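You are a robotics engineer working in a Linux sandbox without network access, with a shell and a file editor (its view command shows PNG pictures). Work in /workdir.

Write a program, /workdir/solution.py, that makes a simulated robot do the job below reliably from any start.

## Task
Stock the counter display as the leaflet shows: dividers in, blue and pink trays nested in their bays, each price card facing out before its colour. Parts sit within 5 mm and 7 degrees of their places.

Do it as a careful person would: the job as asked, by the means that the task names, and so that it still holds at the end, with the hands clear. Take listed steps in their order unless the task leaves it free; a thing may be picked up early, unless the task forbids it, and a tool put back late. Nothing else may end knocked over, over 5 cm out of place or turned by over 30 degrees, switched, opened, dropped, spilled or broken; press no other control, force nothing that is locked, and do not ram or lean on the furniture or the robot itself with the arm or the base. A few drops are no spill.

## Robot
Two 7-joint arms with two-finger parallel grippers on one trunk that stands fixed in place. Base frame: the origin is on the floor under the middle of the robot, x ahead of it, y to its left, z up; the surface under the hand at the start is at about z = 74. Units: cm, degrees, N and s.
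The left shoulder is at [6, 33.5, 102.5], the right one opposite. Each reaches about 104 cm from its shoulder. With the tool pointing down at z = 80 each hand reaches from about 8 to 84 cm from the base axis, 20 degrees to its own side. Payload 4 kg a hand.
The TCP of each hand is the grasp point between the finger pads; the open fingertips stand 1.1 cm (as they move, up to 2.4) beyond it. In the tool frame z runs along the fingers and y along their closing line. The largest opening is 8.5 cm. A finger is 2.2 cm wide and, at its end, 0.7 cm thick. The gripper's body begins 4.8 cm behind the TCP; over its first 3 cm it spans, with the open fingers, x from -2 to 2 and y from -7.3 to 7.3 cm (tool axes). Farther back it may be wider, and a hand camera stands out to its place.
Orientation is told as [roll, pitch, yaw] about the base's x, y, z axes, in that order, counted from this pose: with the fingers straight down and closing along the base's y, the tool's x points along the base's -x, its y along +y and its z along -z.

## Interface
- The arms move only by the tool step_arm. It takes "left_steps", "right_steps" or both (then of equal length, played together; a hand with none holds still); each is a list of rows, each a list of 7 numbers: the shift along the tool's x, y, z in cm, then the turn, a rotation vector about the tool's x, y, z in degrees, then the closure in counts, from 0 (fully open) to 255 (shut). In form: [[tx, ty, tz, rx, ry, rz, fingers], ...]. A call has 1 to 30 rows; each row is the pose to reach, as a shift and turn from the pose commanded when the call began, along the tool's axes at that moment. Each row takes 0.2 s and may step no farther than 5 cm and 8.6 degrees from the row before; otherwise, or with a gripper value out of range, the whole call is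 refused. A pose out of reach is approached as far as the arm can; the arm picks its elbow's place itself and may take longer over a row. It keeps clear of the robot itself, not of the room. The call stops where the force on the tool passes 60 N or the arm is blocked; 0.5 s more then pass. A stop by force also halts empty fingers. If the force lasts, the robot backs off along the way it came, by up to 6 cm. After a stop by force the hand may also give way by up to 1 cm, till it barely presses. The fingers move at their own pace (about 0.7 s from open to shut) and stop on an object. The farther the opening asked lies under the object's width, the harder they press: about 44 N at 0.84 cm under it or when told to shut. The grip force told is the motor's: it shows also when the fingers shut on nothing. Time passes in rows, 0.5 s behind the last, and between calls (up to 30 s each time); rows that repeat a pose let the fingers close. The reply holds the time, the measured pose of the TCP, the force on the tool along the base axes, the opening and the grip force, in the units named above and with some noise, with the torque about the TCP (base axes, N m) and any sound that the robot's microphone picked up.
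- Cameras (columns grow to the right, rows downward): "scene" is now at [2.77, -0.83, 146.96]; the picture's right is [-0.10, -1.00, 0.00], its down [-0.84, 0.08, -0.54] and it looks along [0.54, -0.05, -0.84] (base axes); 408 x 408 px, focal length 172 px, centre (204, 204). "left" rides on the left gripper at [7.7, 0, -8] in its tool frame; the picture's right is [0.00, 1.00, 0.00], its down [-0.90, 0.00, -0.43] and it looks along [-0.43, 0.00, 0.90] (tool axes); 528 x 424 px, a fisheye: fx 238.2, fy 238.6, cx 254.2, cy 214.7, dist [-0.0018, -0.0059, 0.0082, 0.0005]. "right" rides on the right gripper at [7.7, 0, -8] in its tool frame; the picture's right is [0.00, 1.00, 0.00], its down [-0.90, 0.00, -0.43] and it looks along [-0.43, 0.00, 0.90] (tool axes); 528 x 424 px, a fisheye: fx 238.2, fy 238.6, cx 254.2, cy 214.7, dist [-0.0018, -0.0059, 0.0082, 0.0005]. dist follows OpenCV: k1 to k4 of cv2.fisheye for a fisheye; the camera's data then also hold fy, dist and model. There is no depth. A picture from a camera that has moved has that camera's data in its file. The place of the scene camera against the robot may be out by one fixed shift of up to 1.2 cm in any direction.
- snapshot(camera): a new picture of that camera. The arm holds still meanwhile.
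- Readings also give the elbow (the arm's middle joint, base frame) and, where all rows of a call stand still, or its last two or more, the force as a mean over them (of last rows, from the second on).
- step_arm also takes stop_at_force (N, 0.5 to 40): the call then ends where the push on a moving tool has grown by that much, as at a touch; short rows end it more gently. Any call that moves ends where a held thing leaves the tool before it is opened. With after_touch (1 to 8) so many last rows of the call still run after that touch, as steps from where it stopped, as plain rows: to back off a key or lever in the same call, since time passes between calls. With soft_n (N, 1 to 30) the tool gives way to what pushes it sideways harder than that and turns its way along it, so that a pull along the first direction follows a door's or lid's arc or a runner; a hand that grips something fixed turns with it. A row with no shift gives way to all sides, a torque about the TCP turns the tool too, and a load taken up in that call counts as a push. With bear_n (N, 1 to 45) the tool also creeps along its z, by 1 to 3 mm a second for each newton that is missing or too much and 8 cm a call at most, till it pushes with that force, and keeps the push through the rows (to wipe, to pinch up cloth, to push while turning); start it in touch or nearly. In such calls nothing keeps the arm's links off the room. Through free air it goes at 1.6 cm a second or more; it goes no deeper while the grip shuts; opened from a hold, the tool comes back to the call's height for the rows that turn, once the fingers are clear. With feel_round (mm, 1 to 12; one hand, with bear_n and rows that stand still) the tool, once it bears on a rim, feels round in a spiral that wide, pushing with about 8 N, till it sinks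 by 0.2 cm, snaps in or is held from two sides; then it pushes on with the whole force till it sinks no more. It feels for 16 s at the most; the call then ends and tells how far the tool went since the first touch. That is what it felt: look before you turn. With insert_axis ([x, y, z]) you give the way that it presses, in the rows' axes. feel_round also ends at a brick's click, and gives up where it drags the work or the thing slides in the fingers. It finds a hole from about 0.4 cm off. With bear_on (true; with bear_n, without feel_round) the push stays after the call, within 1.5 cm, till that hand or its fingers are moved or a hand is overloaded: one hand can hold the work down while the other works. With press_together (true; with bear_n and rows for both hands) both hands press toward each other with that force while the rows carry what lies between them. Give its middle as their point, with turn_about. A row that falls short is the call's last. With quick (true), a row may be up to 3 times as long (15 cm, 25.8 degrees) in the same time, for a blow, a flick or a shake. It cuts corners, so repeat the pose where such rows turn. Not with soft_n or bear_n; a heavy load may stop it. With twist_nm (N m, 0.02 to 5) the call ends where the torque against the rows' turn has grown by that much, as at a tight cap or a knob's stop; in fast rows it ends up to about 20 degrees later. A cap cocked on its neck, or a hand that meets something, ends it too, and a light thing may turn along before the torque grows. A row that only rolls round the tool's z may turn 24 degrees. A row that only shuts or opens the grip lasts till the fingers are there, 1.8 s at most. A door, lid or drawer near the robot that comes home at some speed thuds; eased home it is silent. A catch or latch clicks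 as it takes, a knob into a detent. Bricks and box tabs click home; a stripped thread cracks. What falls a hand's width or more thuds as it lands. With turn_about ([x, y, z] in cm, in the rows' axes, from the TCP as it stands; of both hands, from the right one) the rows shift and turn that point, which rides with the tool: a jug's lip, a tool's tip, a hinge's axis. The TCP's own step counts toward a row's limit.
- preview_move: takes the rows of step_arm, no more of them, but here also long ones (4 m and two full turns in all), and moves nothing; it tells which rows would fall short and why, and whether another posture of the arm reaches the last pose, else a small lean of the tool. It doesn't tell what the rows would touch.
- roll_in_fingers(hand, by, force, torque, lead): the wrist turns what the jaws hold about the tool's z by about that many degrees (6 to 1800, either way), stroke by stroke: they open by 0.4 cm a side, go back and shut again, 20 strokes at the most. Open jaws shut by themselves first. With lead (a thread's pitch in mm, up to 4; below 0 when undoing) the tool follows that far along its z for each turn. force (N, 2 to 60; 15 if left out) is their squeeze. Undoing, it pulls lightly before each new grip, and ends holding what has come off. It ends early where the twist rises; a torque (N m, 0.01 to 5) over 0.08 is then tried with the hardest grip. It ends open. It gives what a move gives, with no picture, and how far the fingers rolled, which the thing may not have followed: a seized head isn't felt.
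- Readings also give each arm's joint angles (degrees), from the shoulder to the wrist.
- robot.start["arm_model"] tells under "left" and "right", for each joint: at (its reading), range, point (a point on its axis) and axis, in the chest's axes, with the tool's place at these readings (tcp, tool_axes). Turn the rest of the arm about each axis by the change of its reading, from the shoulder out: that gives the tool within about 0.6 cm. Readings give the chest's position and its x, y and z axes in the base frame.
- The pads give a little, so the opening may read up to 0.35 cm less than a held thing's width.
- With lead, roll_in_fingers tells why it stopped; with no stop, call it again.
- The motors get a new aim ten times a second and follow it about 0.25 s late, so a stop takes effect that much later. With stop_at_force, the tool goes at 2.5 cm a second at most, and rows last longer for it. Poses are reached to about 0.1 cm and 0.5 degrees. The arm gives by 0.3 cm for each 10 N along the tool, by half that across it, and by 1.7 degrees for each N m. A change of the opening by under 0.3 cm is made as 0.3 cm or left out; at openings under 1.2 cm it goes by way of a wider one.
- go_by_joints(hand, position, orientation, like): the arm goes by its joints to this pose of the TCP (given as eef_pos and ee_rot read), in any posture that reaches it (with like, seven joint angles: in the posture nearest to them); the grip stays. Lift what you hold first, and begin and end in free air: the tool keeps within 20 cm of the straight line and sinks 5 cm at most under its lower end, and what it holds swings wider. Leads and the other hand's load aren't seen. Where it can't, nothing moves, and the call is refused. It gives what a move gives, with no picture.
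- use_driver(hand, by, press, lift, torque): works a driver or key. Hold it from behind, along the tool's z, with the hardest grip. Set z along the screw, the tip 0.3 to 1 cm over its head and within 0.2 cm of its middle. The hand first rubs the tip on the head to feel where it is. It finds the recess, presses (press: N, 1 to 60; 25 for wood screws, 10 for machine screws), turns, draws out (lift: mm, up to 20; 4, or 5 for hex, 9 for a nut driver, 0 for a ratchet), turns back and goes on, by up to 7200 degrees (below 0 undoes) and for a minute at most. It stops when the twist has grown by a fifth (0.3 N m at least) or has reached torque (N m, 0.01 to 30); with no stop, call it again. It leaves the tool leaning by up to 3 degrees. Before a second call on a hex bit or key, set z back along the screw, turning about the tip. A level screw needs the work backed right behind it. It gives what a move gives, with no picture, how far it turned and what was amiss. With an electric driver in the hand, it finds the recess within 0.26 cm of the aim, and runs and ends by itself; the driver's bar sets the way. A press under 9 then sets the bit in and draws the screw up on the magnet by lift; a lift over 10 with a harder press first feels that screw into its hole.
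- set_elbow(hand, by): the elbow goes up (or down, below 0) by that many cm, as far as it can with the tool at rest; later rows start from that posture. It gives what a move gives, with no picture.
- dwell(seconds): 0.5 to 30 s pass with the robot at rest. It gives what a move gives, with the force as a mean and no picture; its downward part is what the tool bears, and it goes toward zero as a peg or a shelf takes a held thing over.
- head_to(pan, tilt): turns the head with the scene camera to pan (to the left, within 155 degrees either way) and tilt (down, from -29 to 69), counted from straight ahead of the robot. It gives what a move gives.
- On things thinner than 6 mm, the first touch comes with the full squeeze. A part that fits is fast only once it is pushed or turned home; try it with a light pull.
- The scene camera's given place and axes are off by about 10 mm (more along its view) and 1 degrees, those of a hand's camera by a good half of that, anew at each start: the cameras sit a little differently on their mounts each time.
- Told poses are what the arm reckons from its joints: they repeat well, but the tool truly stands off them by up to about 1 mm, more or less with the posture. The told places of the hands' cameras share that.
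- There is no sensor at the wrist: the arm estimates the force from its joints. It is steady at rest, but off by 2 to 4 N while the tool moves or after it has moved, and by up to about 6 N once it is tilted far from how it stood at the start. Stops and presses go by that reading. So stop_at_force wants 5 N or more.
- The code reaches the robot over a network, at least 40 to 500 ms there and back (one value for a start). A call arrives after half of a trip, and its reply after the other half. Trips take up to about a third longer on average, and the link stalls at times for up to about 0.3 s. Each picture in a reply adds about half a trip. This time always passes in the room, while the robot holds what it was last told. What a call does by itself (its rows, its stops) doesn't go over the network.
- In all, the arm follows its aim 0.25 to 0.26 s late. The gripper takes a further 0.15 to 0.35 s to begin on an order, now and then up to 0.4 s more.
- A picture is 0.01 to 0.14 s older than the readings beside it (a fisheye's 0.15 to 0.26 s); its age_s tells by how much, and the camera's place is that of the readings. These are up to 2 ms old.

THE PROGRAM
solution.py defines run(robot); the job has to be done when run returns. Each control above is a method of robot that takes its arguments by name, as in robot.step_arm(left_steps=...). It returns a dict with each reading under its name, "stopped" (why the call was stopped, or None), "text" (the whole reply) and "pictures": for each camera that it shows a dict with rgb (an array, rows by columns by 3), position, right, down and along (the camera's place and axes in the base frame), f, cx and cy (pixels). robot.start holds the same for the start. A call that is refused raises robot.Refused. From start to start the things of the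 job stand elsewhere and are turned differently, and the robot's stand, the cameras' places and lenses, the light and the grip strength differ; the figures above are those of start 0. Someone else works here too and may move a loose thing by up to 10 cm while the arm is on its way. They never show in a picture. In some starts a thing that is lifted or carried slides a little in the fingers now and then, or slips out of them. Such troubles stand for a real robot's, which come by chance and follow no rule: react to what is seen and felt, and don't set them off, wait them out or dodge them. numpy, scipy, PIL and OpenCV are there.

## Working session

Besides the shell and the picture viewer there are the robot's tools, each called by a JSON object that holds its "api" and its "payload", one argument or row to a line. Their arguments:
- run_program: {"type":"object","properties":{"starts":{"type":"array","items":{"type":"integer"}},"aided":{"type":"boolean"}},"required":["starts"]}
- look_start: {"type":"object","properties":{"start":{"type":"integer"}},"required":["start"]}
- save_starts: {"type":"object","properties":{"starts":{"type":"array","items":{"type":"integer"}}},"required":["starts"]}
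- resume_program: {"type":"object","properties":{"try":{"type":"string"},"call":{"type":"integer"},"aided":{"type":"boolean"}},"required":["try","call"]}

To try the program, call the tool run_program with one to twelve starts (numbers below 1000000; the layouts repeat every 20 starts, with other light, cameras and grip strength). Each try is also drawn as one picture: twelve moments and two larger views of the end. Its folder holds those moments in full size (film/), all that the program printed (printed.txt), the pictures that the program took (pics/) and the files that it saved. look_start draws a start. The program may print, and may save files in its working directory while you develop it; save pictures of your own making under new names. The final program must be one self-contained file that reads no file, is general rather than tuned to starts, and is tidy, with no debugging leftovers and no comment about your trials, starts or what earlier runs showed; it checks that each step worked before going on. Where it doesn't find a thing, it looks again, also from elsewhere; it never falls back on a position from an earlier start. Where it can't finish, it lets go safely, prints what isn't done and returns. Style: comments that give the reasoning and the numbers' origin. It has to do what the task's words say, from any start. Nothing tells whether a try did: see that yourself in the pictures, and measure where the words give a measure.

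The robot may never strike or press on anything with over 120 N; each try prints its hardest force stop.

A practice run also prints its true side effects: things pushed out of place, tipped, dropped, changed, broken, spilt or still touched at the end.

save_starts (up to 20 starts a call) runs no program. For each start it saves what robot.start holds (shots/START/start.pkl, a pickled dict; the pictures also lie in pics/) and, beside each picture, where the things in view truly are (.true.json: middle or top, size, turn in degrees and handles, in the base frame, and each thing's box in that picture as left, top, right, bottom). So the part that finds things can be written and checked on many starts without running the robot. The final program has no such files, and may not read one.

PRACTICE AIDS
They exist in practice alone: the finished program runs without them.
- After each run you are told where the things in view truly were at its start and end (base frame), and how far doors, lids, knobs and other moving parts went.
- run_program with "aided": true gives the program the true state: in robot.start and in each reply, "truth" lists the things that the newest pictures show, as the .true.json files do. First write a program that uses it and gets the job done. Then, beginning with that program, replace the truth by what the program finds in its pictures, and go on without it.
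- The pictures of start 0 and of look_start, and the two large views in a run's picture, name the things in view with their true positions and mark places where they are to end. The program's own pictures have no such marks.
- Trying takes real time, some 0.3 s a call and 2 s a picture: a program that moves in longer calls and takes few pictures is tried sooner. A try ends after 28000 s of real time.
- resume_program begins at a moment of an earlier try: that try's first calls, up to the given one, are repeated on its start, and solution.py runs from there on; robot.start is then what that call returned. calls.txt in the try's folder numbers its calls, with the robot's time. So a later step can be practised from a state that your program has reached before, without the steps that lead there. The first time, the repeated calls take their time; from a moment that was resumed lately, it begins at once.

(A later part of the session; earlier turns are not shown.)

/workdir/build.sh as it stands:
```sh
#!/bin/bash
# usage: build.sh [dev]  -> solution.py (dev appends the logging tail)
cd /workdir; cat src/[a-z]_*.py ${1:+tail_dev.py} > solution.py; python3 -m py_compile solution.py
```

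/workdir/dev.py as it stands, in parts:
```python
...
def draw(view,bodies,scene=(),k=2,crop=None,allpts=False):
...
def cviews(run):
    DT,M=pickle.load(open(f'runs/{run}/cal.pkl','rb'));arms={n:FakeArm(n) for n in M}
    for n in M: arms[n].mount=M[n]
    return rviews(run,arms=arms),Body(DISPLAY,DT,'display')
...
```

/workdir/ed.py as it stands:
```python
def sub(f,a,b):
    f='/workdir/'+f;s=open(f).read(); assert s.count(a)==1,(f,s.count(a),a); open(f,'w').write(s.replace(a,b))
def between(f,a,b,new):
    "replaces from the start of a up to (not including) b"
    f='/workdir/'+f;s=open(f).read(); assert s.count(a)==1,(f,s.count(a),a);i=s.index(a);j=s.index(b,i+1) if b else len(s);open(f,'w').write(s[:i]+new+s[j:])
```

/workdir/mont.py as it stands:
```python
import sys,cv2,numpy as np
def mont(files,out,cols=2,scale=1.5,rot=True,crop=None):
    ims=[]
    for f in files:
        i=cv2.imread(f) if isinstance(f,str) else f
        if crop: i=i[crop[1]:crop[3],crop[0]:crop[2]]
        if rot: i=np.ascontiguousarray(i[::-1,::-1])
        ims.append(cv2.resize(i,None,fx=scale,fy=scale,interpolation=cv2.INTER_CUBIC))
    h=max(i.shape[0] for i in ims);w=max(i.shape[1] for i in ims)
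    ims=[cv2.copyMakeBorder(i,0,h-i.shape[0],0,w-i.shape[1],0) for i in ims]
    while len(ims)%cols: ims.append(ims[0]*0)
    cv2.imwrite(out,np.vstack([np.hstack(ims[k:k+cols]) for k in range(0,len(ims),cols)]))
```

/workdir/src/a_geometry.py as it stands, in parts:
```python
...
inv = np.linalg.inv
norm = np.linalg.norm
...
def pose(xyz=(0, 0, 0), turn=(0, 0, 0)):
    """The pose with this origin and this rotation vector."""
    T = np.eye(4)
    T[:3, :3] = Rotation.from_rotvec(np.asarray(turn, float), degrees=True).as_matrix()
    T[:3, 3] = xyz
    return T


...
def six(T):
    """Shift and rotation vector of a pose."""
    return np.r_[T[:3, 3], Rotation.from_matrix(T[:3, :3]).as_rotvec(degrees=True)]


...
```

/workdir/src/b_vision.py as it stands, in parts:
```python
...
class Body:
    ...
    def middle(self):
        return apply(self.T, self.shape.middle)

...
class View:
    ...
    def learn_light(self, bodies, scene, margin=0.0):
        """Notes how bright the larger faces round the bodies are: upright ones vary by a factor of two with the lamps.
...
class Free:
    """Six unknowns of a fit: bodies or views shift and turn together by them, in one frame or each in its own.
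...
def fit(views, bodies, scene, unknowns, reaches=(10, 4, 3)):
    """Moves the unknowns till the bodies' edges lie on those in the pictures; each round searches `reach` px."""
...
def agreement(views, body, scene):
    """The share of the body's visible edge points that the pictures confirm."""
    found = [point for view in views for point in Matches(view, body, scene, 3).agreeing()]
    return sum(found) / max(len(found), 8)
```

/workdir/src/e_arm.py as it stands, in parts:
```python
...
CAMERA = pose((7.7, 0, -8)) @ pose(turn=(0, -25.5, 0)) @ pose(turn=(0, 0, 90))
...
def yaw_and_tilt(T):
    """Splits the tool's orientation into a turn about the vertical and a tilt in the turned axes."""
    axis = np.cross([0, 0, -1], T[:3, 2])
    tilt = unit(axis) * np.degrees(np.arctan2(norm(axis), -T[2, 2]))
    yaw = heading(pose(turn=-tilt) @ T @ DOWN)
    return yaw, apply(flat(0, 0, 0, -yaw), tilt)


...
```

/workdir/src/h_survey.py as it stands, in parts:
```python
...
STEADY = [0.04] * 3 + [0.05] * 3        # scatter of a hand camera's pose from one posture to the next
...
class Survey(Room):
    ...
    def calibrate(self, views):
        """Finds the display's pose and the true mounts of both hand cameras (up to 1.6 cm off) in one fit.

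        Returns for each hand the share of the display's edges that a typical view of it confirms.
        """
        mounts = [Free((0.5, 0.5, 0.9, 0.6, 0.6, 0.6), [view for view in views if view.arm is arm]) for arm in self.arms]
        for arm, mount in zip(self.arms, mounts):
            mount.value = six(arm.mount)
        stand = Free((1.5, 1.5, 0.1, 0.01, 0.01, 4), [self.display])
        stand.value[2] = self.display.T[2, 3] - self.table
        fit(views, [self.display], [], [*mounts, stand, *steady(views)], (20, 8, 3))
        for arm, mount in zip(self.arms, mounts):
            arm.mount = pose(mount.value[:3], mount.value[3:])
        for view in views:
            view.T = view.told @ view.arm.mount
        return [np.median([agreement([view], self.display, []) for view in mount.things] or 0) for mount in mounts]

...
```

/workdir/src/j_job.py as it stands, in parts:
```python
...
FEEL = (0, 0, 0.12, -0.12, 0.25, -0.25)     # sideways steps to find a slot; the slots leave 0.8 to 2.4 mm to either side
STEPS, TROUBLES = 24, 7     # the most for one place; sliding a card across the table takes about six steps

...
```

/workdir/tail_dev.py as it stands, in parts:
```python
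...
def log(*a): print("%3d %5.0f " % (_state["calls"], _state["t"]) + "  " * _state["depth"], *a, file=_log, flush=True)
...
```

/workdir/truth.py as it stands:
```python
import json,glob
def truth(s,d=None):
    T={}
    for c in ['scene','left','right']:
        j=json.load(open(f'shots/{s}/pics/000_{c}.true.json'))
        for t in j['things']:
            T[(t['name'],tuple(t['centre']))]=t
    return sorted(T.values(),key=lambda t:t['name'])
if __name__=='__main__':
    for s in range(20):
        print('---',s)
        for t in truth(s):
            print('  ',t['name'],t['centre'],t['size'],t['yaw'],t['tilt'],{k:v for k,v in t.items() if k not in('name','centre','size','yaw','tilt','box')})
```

```bash
cd /workdir && cat > t67.py <<'E'
from dev import *
V,D=cviews('030_start411');ims=[]
for v in V: v.learn_light([D],[D])
print([ (v.arm.name[0],round(agreement([v],D,[]),2)) for v in V])
ims=[draw(v,[D],k=1.5,crop=(D.middle(),200)) for v in V[8:14]+V[-8:-2]]
mont(ims,'v/c411.png',cols=4,scale=1)
E
python3 t67.py
```

```text
[('l', np.float64(0.64)), ('l', np.float64(0.27)), ('l', np.float64(0.73)), ('l', np.float64(0.83)), ('r', np.float64(0.83)), ('r', np.float64(0.89)), ('r', np.float64(0.83)), ('r', np.float64(0.87)), ('l', np.float64(0.86)), ('l', np.float64(0.23)), ('l', np.float64(0.9)), ('l', np.float64(0.93)), ('l', np.float64(0.47)), ('r', np.float64(0.9)), ('r', np.float64(0.92)), ('r', np.float64(0.79)), ('r', np.float64(0.95)), ('r', np.float64(0.79)), ('l', np.float64(0.83)), ('l', np.float64(0.44)), ('l', np.float64(0.93)), ('l', np.float64(0.62)), ('r', np.float64(0.9)), ('r', np.float64(0.92)), ('r', np.float64(0.87)), ('r', np.float64(0.91)), ('l', np.float64(0.79)), ('l', np.float64(0.32)), ('l', np.float64(0.8)), ('l', np.float64(0.91)), ('l',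 np.float64(0.37)), ('r', np.float64(0.9)), ('r', np.float64(0.91)), ('r', np.float64(0.89)), ('r', np.float64(0.93)), ('r', np.float64(0.84))]
```

View /workdir/v/c411.png

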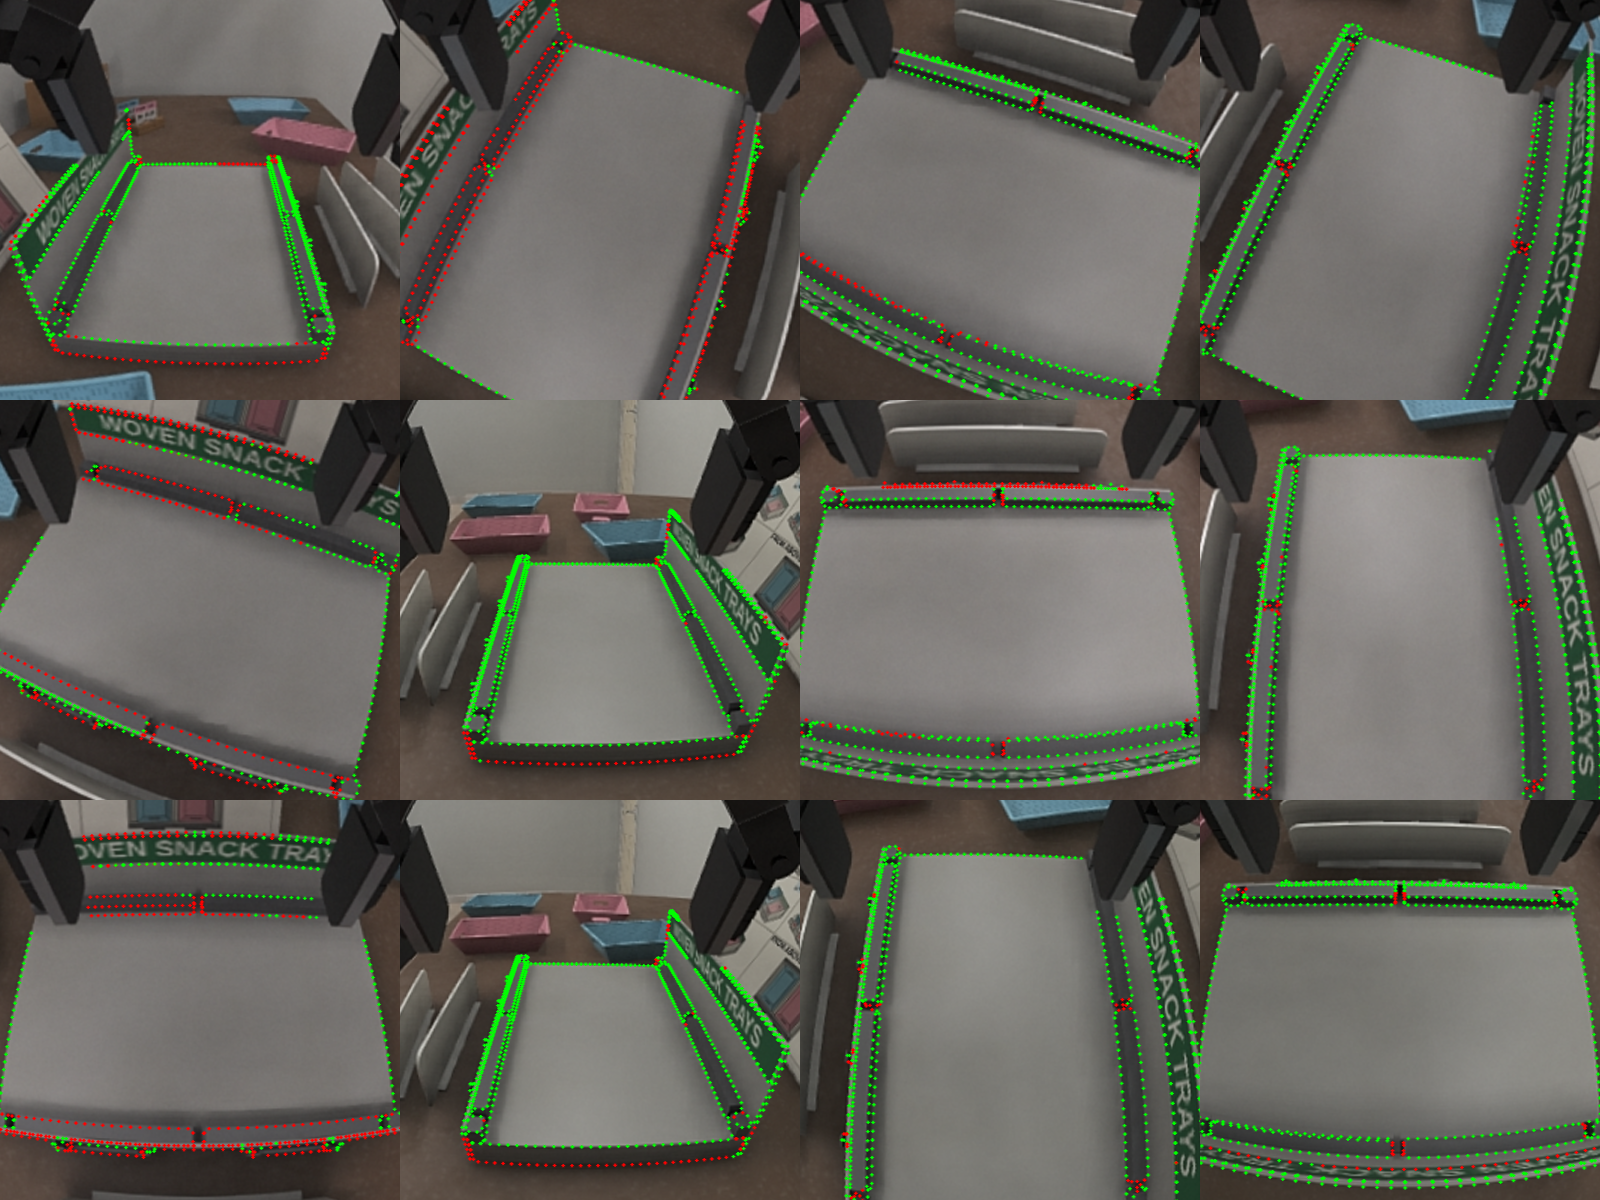

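```bash
cd /workdir && cat > t68.py <<'E'
from dev import *
import sys
for run in sys.argv[1:]:
    V,D=cviews(run);V=V[:18] if run!='030_start411' else V
    arms={v.arm.name:v.arm for v in V}
    for sig in (STEADY,[0.1]*3+[0.1]*3):
        for v in V: v.T=v.told@v.arm.mount
        mounts=[Free((0.5,0.5,0.9,0.6,0.6,0.6),[v for v in V if v.arm is a]) for a in arms.values()]
        for a,m in zip(arms.values(),mounts): m.value=six(a.mount)
        st=[Free(sig,[v]) for v in V]
        fit(V,[D],[],[*mounts,Free((1.5,1.5,0.1,0.01,0.01,4),[D]),*st],(8,4,3,3))
        print(run,sig,six(D.T),[m.value for m in mounts])
        for n in arms: print('  ',n,np.round([agreement([v],D,[]) for v in V if v.arm.name==n],2))
        print('   off',np.round([norm(s.value[:3]) for s in st],2))
        if sig is not STEADY and run=='030_start411':
            for v,s in zip(V,st):
                if v.arm.name=='left': print(round(yaw_and_tilt(v.told@inv(CAMERA))[0]),v.T[:3,:3]@s.value[:3],v.T[:3,:3]@s.value[3:])
E
python3 t68.py 030_start411 030_start418 030_start414
```

```text
030_start411 [0.04, 0.04, 0.04, 0.05, 0.05, 0.05] [ 53.072 -11.925  73.869   0.047  -0.064  -0.184] [array([ 0.432,  0.233, -0.135, -0.406,  0.151, -0.207]), array([ 0.02 ,  0.145,  0.062,  0.146, -0.532, -0.215])]
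   left [0.77 0.26 0.83 0.83 0.89 0.94 0.93 0.95 0.84 0.9  0.94 0.94 0.94 0.9  0.95 0.95 0.93 0.84]
   right [0.83 0.89 0.84 0.86 0.9  0.94 0.94 0.95 0.88 0.9  0.93 0.96 0.92 0.9  0.93 0.95 0.94 0.84]
   off [0.09 0.   0.07 0.05 0.04 0.02 0.03 0.04 0.07 0.18 0.05 0.06 0.09 0.07 0.09 0.09 0.05 0.09 0.08 0.11 0.04 0.07 0.06 0.06 0.06 0.07 0.09 0.16 0.04 0.07 0.08 0.02 0.08
 0.06 0.05 0.08]
030_start411 [0.1, 0.1, 0.1, 0.1, 0.1, 0.1] [ 53.061 -11.928  73.902   0.057  -0.078  -0.16 ] [array([ 0.482,  0.242, -0.164, -0.426,  0.102, -0.267]), array([ 0.018,  0.171,  0.038,  0.158, -0.523, -0.228])]
   left [0.81 0.2  0.84 0.82 0.9  0.94 0.94 0.95 0.85 0.91 0.94 0.94 0.94 0.91 0.95 0.96 0.94 0.84]
   right [0.83 0.89 0.86 0.87 0.9  0.95 0.95 0.94 0.88 0.9  0.94 0.96 0.92 0.9  0.93 0.95 0.94 0.84]
   off [0.14 0.02 0.22 0.12 0.05 0.03 0.08 0.06 0.06 0.18 0.04 0.09 0.11 0.11 0.09 0.09 0.05 0.1  0.07 0.14 0.06 0.05 0.09 0.07 0.06 0.07 0.08 0.18 0.03 0.09 0.08 0.03 0.09
 0.06 0.05 0.09]
90 [-0.065 -0.126 -0.011] [-0.097  0.042 -0.091]
35 [ 0.017 -0.007  0.011] [-0.012 -0.015  0.01 ]
160 [-0.144 -0.17   0.026] [-0.141  0.02  -0.05 ]
-180 [ 0.069 -0.064  0.075] [-0.101 -0.055  0.049]
-90 [ 0.028 -0.026  0.04 ] [-0.161  0.02  -0.017]
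-70 [-0.139  0.004 -0.118] [-0.005  0.175 -0.043]
-160 [-0.028  0.026 -0.006] [-0.004  0.166 -0.039]
110 [-0.016  0.071  0.055] [-0.151  0.084  0.088]
20 [-0.078  0.062 -0.034] [-0.12   0.122  0.075]
-90 [ 0.024 -0.01   0.062] [-0.18   0.019 -0.03 ]
-115 [-0.121  0.042 -0.051] [-0.005  0.12  -0.068]
155 [0.023 0.054 0.015] [-0.09   0.16  -0.029]
65 [-0.044  0.008 -0.013] [-0.191  0.1    0.086]
-90 [ 0.023 -0.028  0.071] [-0.193  0.029 -0.003]
-90 [-0.144  0.006 -0.103] [ 0.009  0.13  -0.052]
180 [-0.015  0.026 -0.   ] [-0.036  0.176 -0.057]
90 [-0.018  0.045  0.07 ] [-0.163  0.08   0.067]
0 [-0.077  0.003 -0.017] [-0.059  0.132  0.065]
030_start418 [0.04, 0.04, 0.04, 0.05, 0.05, 0.05] [ 62.96  -11.979  73.936  -0.006  -0.016  -0.094] [array([ 0.114,  0.237, -0.997, -0.119,  0.096, -0.105]), array([-0.293, -0.252,  0.876, -0.342, -0.145,  0.528])]
   left [0.66 0.55 0.89 0.25 0.9  0.78 0.92 0.93 0.78]
   right [0.78 0.82 0.96 0.64 0.88 0.94 0.94 0.94 0.88]
   off [0.02 0.   0.01 0.   0.04 0.04 0.04 0.02 0.04 0.05 0.04 0.06 0.04 0.03 0.05 0.05 0.03 0.04]
030_start418 [0.1, 0.1, 0.1, 0.1, 0.1, 0.1] [ 62.945 -11.977  73.939  -0.008  -0.021  -0.094] [array([ 0.107,  0.233, -0.995, -0.126,  0.105, -0.1  ]), array([-0.275, -0.246,  0.876, -0.339, -0.163,  0.518])]
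   left [0.66 0.55 0.89 0.25 0.9  0.78 0.92 0.93 0.78]
   right [0.78 0.81 0.96 0.64 0.88 0.94 0.94 0.94 0.88]
   off [0.03 0.   0.02 0.   0.1  0.07 0.05 0.05 0.07 0.05 0.05 0.07 0.05 0.03 0.07 0.06 0.03 0.04]
030_start414 [0.04, 0.04, 0.04, 0.05, 0.05, 0.05] [ 57.99  -11.997  73.887   0.003  -0.013  -0.104] [array([ 0.053, -0.377,  0.659, -1.085, -0.334, -0.351]), array([ 0.361, -0.56 ,  0.198,  0.094,  0.076, -0.18 ])]
   left [0.73 0.32 0.95 0.38 0.93 0.92 0.92 0.93 0.86]
   right [0.82 0.88 0.95 0.8  0.92 0.94 0.93 0.94 0.86]
   off [0.05 0.02 0.04 0.   0.02 0.04 0.01 0.03 0.03 0.06 0.06 0.04 0.03 0.02 0.05 0.05 0.06 0.06]
030_start414 [0.1, 0.1, 0.1, 0.1, 0.1, 0.1] [ 57.981 -11.999  73.903   0.004  -0.017  -0.111] [array([ 0.051, -0.378,  0.635, -1.098, -0.337, -0.351]), array([ 0.365, -0.545,  0.182,  0.093,  0.061, -0.165])]
   left [0.7  0.33 0.94 0.38 0.93 0.93 0.94 0.93 0.87]
   right [0.82 0.87 0.95 0.79 0.92 0.94 0.93 0.94 0.86]
   off [0.08 0.04 0.07 0.01 0.05 0.06 0.02 0.06 0.06 0.08 0.1  0.05 0.03 0.04 0.06 0.06 0.08 0.08]
```

```bash
cd /workdir && python3 - <<'E'
from ed import *
sub('src/h_survey.py','''        for arm, mount in zip(self.arms, mounts):
            arm.mount = pose(mount.value[:3], mount.value[3:])
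        for view in views:
            view.T = view.told @ view.arm.mount
        return [np.median([agreement([view], self.display, []) for view in mount.things] or 0) for mount in mounts]
''','''        shares = [np.median([agreement([view], self.display, []) for view in mount.things] or 0) for mount in mounts]
        for arm, mount in zip(self.arms, mounts):
            arm.mount = pose(mount.value[:3], mount.value[3:])
        for view in views:
            view.T = view.told @ view.arm.mount
        return shares
''')
E
./build.sh dev; for d in runs/029_* runs/030_*; do echo $d $(awk '/choose/{exit} /refit/{for(i=1;i<=NF;i++) if($i=="share") printf "%s ",$(i+1)}' $d/log.txt); done
```

```text
runs/029_start400 0.74 0.83 0.93 0.93 0.99 0.93 0.95 0.94 0.92 0.92 0.59 0.60 0.32 0.32 0.90 0.94
runs/029_start401 0.90 0.88 0.95 0.94 0.99 0.94 0.95 0.94 0.86 0.94 0.60 0.60 0.38 0.22 0.90 0.86
runs/029_start402 0.84 0.93 0.90 0.98 0.95 0.95 0.93 0.92 0.90 1.00 0.56 0.57 0.31 0.30 0.93 0.98
runs/029_start403 0.94 0.95 0.91 0.99 0.94 0.93 0.96 0.92 0.88 0.98 0.59 0.60 0.25 0.22 0.81 1.00
runs/029_start404 0.76 0.95 0.81 0.84 0.93 0.96 0.99 0.92 0.99 0.75 0.67 0.66 0.30 0.32 0.83 0.99
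runs/029_start405 0.90 0.92 0.86 0.99 0.94 0.95 0.95 0.92 0.97 0.93 0.59 0.59 0.35 0.45 0.89 0.86
runs/029_start406 0.95 0.78 0.90 0.95 0.92 0.98 0.99 0.93 0.92 0.97 0.71 0.71 0.27 0.30 0.93 0.98
runs/029_start407 0.87 0.94 0.75 0.96 0.97 0.97 0.89 0.89 0.99 0.91 0.65 0.64 0.38 0.36 0.93 0.91
runs/029_start408 0.90 0.84 0.93 0.94 0.98 0.95 0.96 0.93 0.90 0.98 0.71 0.71 0.30 0.28 0.89 0.90
runs/029_start409 0.83 0.90 0.91 0.93 0.99 0.93 0.93 0.92 0.92 0.99 0.64 0.64 0.32 0.32 0.92 0.97
runs/030_start410 0.78 0.83 0.86 0.96 0.95 0.95 0.98 0.90 0.91 0.98 0.63 0.61 0.30 0.33 0.81 0.94
runs/030_start411
runs/030_start412 0.74 0.92 0.91 0.92 0.98 0.94 0.93 0.95 0.91 0.93 0.66 0.66 0.34 0.30 0.88 0.98
runs/030_start413 0.89 0.90 0.95 0.91 0.93 0.99 0.95 0.99 0.88 0.89 0.63 0.62 0.31 0.33 0.84 0.97
runs/030_start414 0.85 0.91 0.82 0.92 0.98 0.93 0.93 0.90 0.98 0.92 0.63 0.63 0.30 0.33 0.92 0.95
runs/030_start415 0.95 0.89 0.87 0.95 0.95 0.88 0.93 0.96 0.88 0.95 0.73 0.73 0.41 0.36 0.89 0.81
runs/030_start416 0.86 0.91 0.95 0.91 0.99 0.98 0.94 0.90 0.94 0.83 0.63 0.64 0.29 0.27 0.87 0.95
runs/030_start417 0.92 0.94 0.79 0.95 0.96 0.96 0.94 0.92 0.91 0.98 0.51 0.53 0.31 0.29 0.94 0.94
runs/030_start418 0.90 0.89 0.92 0.96 0.93 0.98 0.93 0.91 0.91 0.96 0.57 0.56 0.22 0.21 0.87 0.86
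runs/030_start419 0.88 0.92 0.91 0.99 0.93 0.97 0.92 0.91 0.98 0.91 0.60 0.60 0.31 0.29 0.93 0.95
```

{"api": "run_program", "payload": {
  "starts": [411]
}}

```text
start 411: the program ran to its end; ended at 1062 s after 544 calls; force stops 0; side effects: none; picture: runs/031_start411/film.png
truly, at the start (base frame, cm): shelf divider middle [28.2, -16.5, 76.5], turned 95.0 degrees; shelf divider middle [34.1, -13.6, 76.5], turned -83.0 degrees; shelf divider middle [38.6, -12.0, 76.5], turned -90.0 degrees; snack tray middle [60.6, 12.8, 75.9], turned -74.0 degrees; snack tray middle [41.3, -56.3, 75.9], turned 96.0 degrees; snack tray middle [35.5, 34.0, 75.9], turned 85.0 degrees; snack tray middle [75.5, -33.2, 75.9], turned -104.0 degrees; snack tray middle [38.7, 15.2, 75.9], turned -84.0 degrees; snack tray middle [36.9, -37.6, 75.9], turned -117.0 degrees; snack tray middle [56.2, 31.1, 75.9], turned 176.0 degrees; price card middle [69.5, -51.8, 77.1], turned -123.0 degrees; price card middle [65.3, -49.1, 77.1], turned -123.0 degrees; counter display middle [52.7, -12.0, 79.0], turned -90.0 degrees; ticket block middle [67.4, -50.4, 75.0], turned -123.0 degrees
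truly, at the end (base frame, cm): shelf divider middle [53.1, 0.8, 78.7], turned -180.0 degrees; shelf divider middle [53.1, -11.9, 78.7], turned -180.0 degrees; shelf divider middle [53.1, -24.7, 78.7], turned 0.0 degrees; snack tray middle [53.1, -5.6, 79.2], turned -90.0 degrees; snack tray middle [53.1, -5.7, 78.1], turned 90.0 degrees; snack tray middle [53.1, -5.7, 78.7], turned -90.0 degrees; snack tray middle [53.1, -5.6, 79.8], turned -90.0 degrees; snack tray middle [53.0, -18.5, 79.2], turned 90.0 degrees; snack tray middle [53.0, -18.5, 78.7], turned 90.0 degrees; snack tray middle [52.9, -18.4, 78.1], turned -90.0 degrees; price card middle [42.9, -5.5, 76.9], turned -90.0 degrees; price card middle [43.0, -18.3, 76.9], turned -90.0 degrees
the blue tray slipped out of the fingers; looking again
the fingers missed the blue tray; looking again
the blue tray slipped out of the fingers; looking again
The display is stocked.
```

```bash
cd /workdir && cat > tr.sh <<'E'
#!/bin/bash
# troubles, relocations and poor measurements of a run
for d in runs/$1_*; do echo "== $d"; grep -E "RAISED|located|slide_tray|overview|fits ([2-9]|[0-9][0-9])|share 0\.[0-5][0-9]/" $d/log.txt | grep -v -E "(shift_part|measure) RAISED|^  0 " | sed -E 's/ +/ /g; s/carry_out RAISED Trouble//' | cut -c1-${W:-150}; grep -c "choose stroke" $d/log.txt | grep -v '^0'; done
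E
chmod +x tr.sh; ./tr.sh 030; ./tr.sh 031; ./tr.sh 029 | grep -E "==|held|seated|slide|overview"; awk '/choose/{exit} /refit/{for(i=1;i<=NF;i++) if($i=="share") printf "%s ",$(i+1)}' runs/031_start411/log.txt
```

```text
== runs/030_start410
== runs/030_start411
== runs/030_start412
312 608 ('the fingers missed the pink tray')
339 671 located pink tray [65.77 28.95 76.12] up [ 0.01 -0.02 1. ] 
395 777 slide_tray [57.95 -5.67 77.97]
426 850 ('the blue card slipped out of the fingers')
456 924 located blue card [42.78 -8.94 74.25] up [-1. 0. -0.] 
543 1137 ('the blue card slipped out of the fingers')
572 1210 located blue card [37.66 -7.01 74.24] up [ 1. -0. -0.] 
6
== runs/030_start413
174 324 ('the blue tray slipped out of the fingers')
409 783 ('the blue card slipped out of the fingers')
440 859 located blue card [34.76 2.43 74.18] up [ 1. 0. -0.] 
493 984 located blue card [30.16 56.14 74.18] up [ 1. 0. -0.01] 
549 1124 ('the blue card slipped out of the fingers')
575 1195 located blue card [33.23 40.08 74.19] up [ 1. 0. -0.] 
631 1334 ('the blue card slipped out of the fingers')
656 1403 located blue card [29.08 31.66 74.21] up [-1. -0. 0.] 
751 1631 ('the pink card slipped out of the fingers')
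779 1703 located pink card [34.04 1.1 74.21] up [ 1. -0. -0.] 
12
== runs/030_start414
== runs/030_start415
204 369 ('the fingers missed the pink tray')
231 429 located pink tray [43.59 26.22 75.91] up [0. 0. 1.] 
431 816 held: [ 0.04 -0.03 0.02 -0.01 -0.29 -0.05] D [0.04 0.02 0.09 0.15] share 0.70/0.71 fits 4 
470 900 held: [ 0.03 -0.03 0.01 -0.01 -0.28 -0.05] D [ 0.04 0.01 0.04 -0.11] share 0.78/0.61 fits 4 
== runs/030_start416
279 510 slide_tray [ 58.01 -18.27 76.85]
== runs/030_start417
== runs/030_start418
228 430 ('the blue tray slipped out of the fingers')
252 479 ('the fingers missed the blue tray')
277 537 located blue tray [64.34 14.12 75.89] up [ 0. -0. 1.] 
== runs/030_start419
== runs/031_start411
171 307 ('the blue tray slipped out of the fingers')
315 597 ('the fingers missed the blue tray')
343 660 located blue tray [62.26 18.28 75.82] up [0.01 0.01 1. ] 
355 683 ('the blue tray slipped out of the fingers')
== runs/029_start400
== runs/029_start401
== runs/029_start402
== runs/029_start403
== runs/029_start404
== runs/029_start405
== runs/029_start406
== runs/029_start407
195 397 slide_tray [ 48.02 -10.65 76.15]
423 844 slide_tray [ 47.95 -23.88 77.4 ]
434 876 slide_tray [ 47.98 -23.31 77.39]
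== runs/029_start408
 97 181 held: [-0.04 -0.02 0.21 -0.02 -0.79 -0.05] D [-0.04 -0. 0. -0.05] share 0.80/0.85 fits 4 
== runs/029_start409
0.78 0.68 0.83 0.91 0.93 0.96 0.96 0.99 0.91 0.87 0.53 0.59 0.20 0.20 0.89 1.00 
```

```bash
cd /workdir && python3 - <<'E'
from ed import *
sub('src/j_job.py','STEPS, TROUBLES = 24, 7 ','STEPS, TROUBLES = 40, 9 ')
E
./build.sh dev && cp -r src old/src_032
```

```text
(no output)
```

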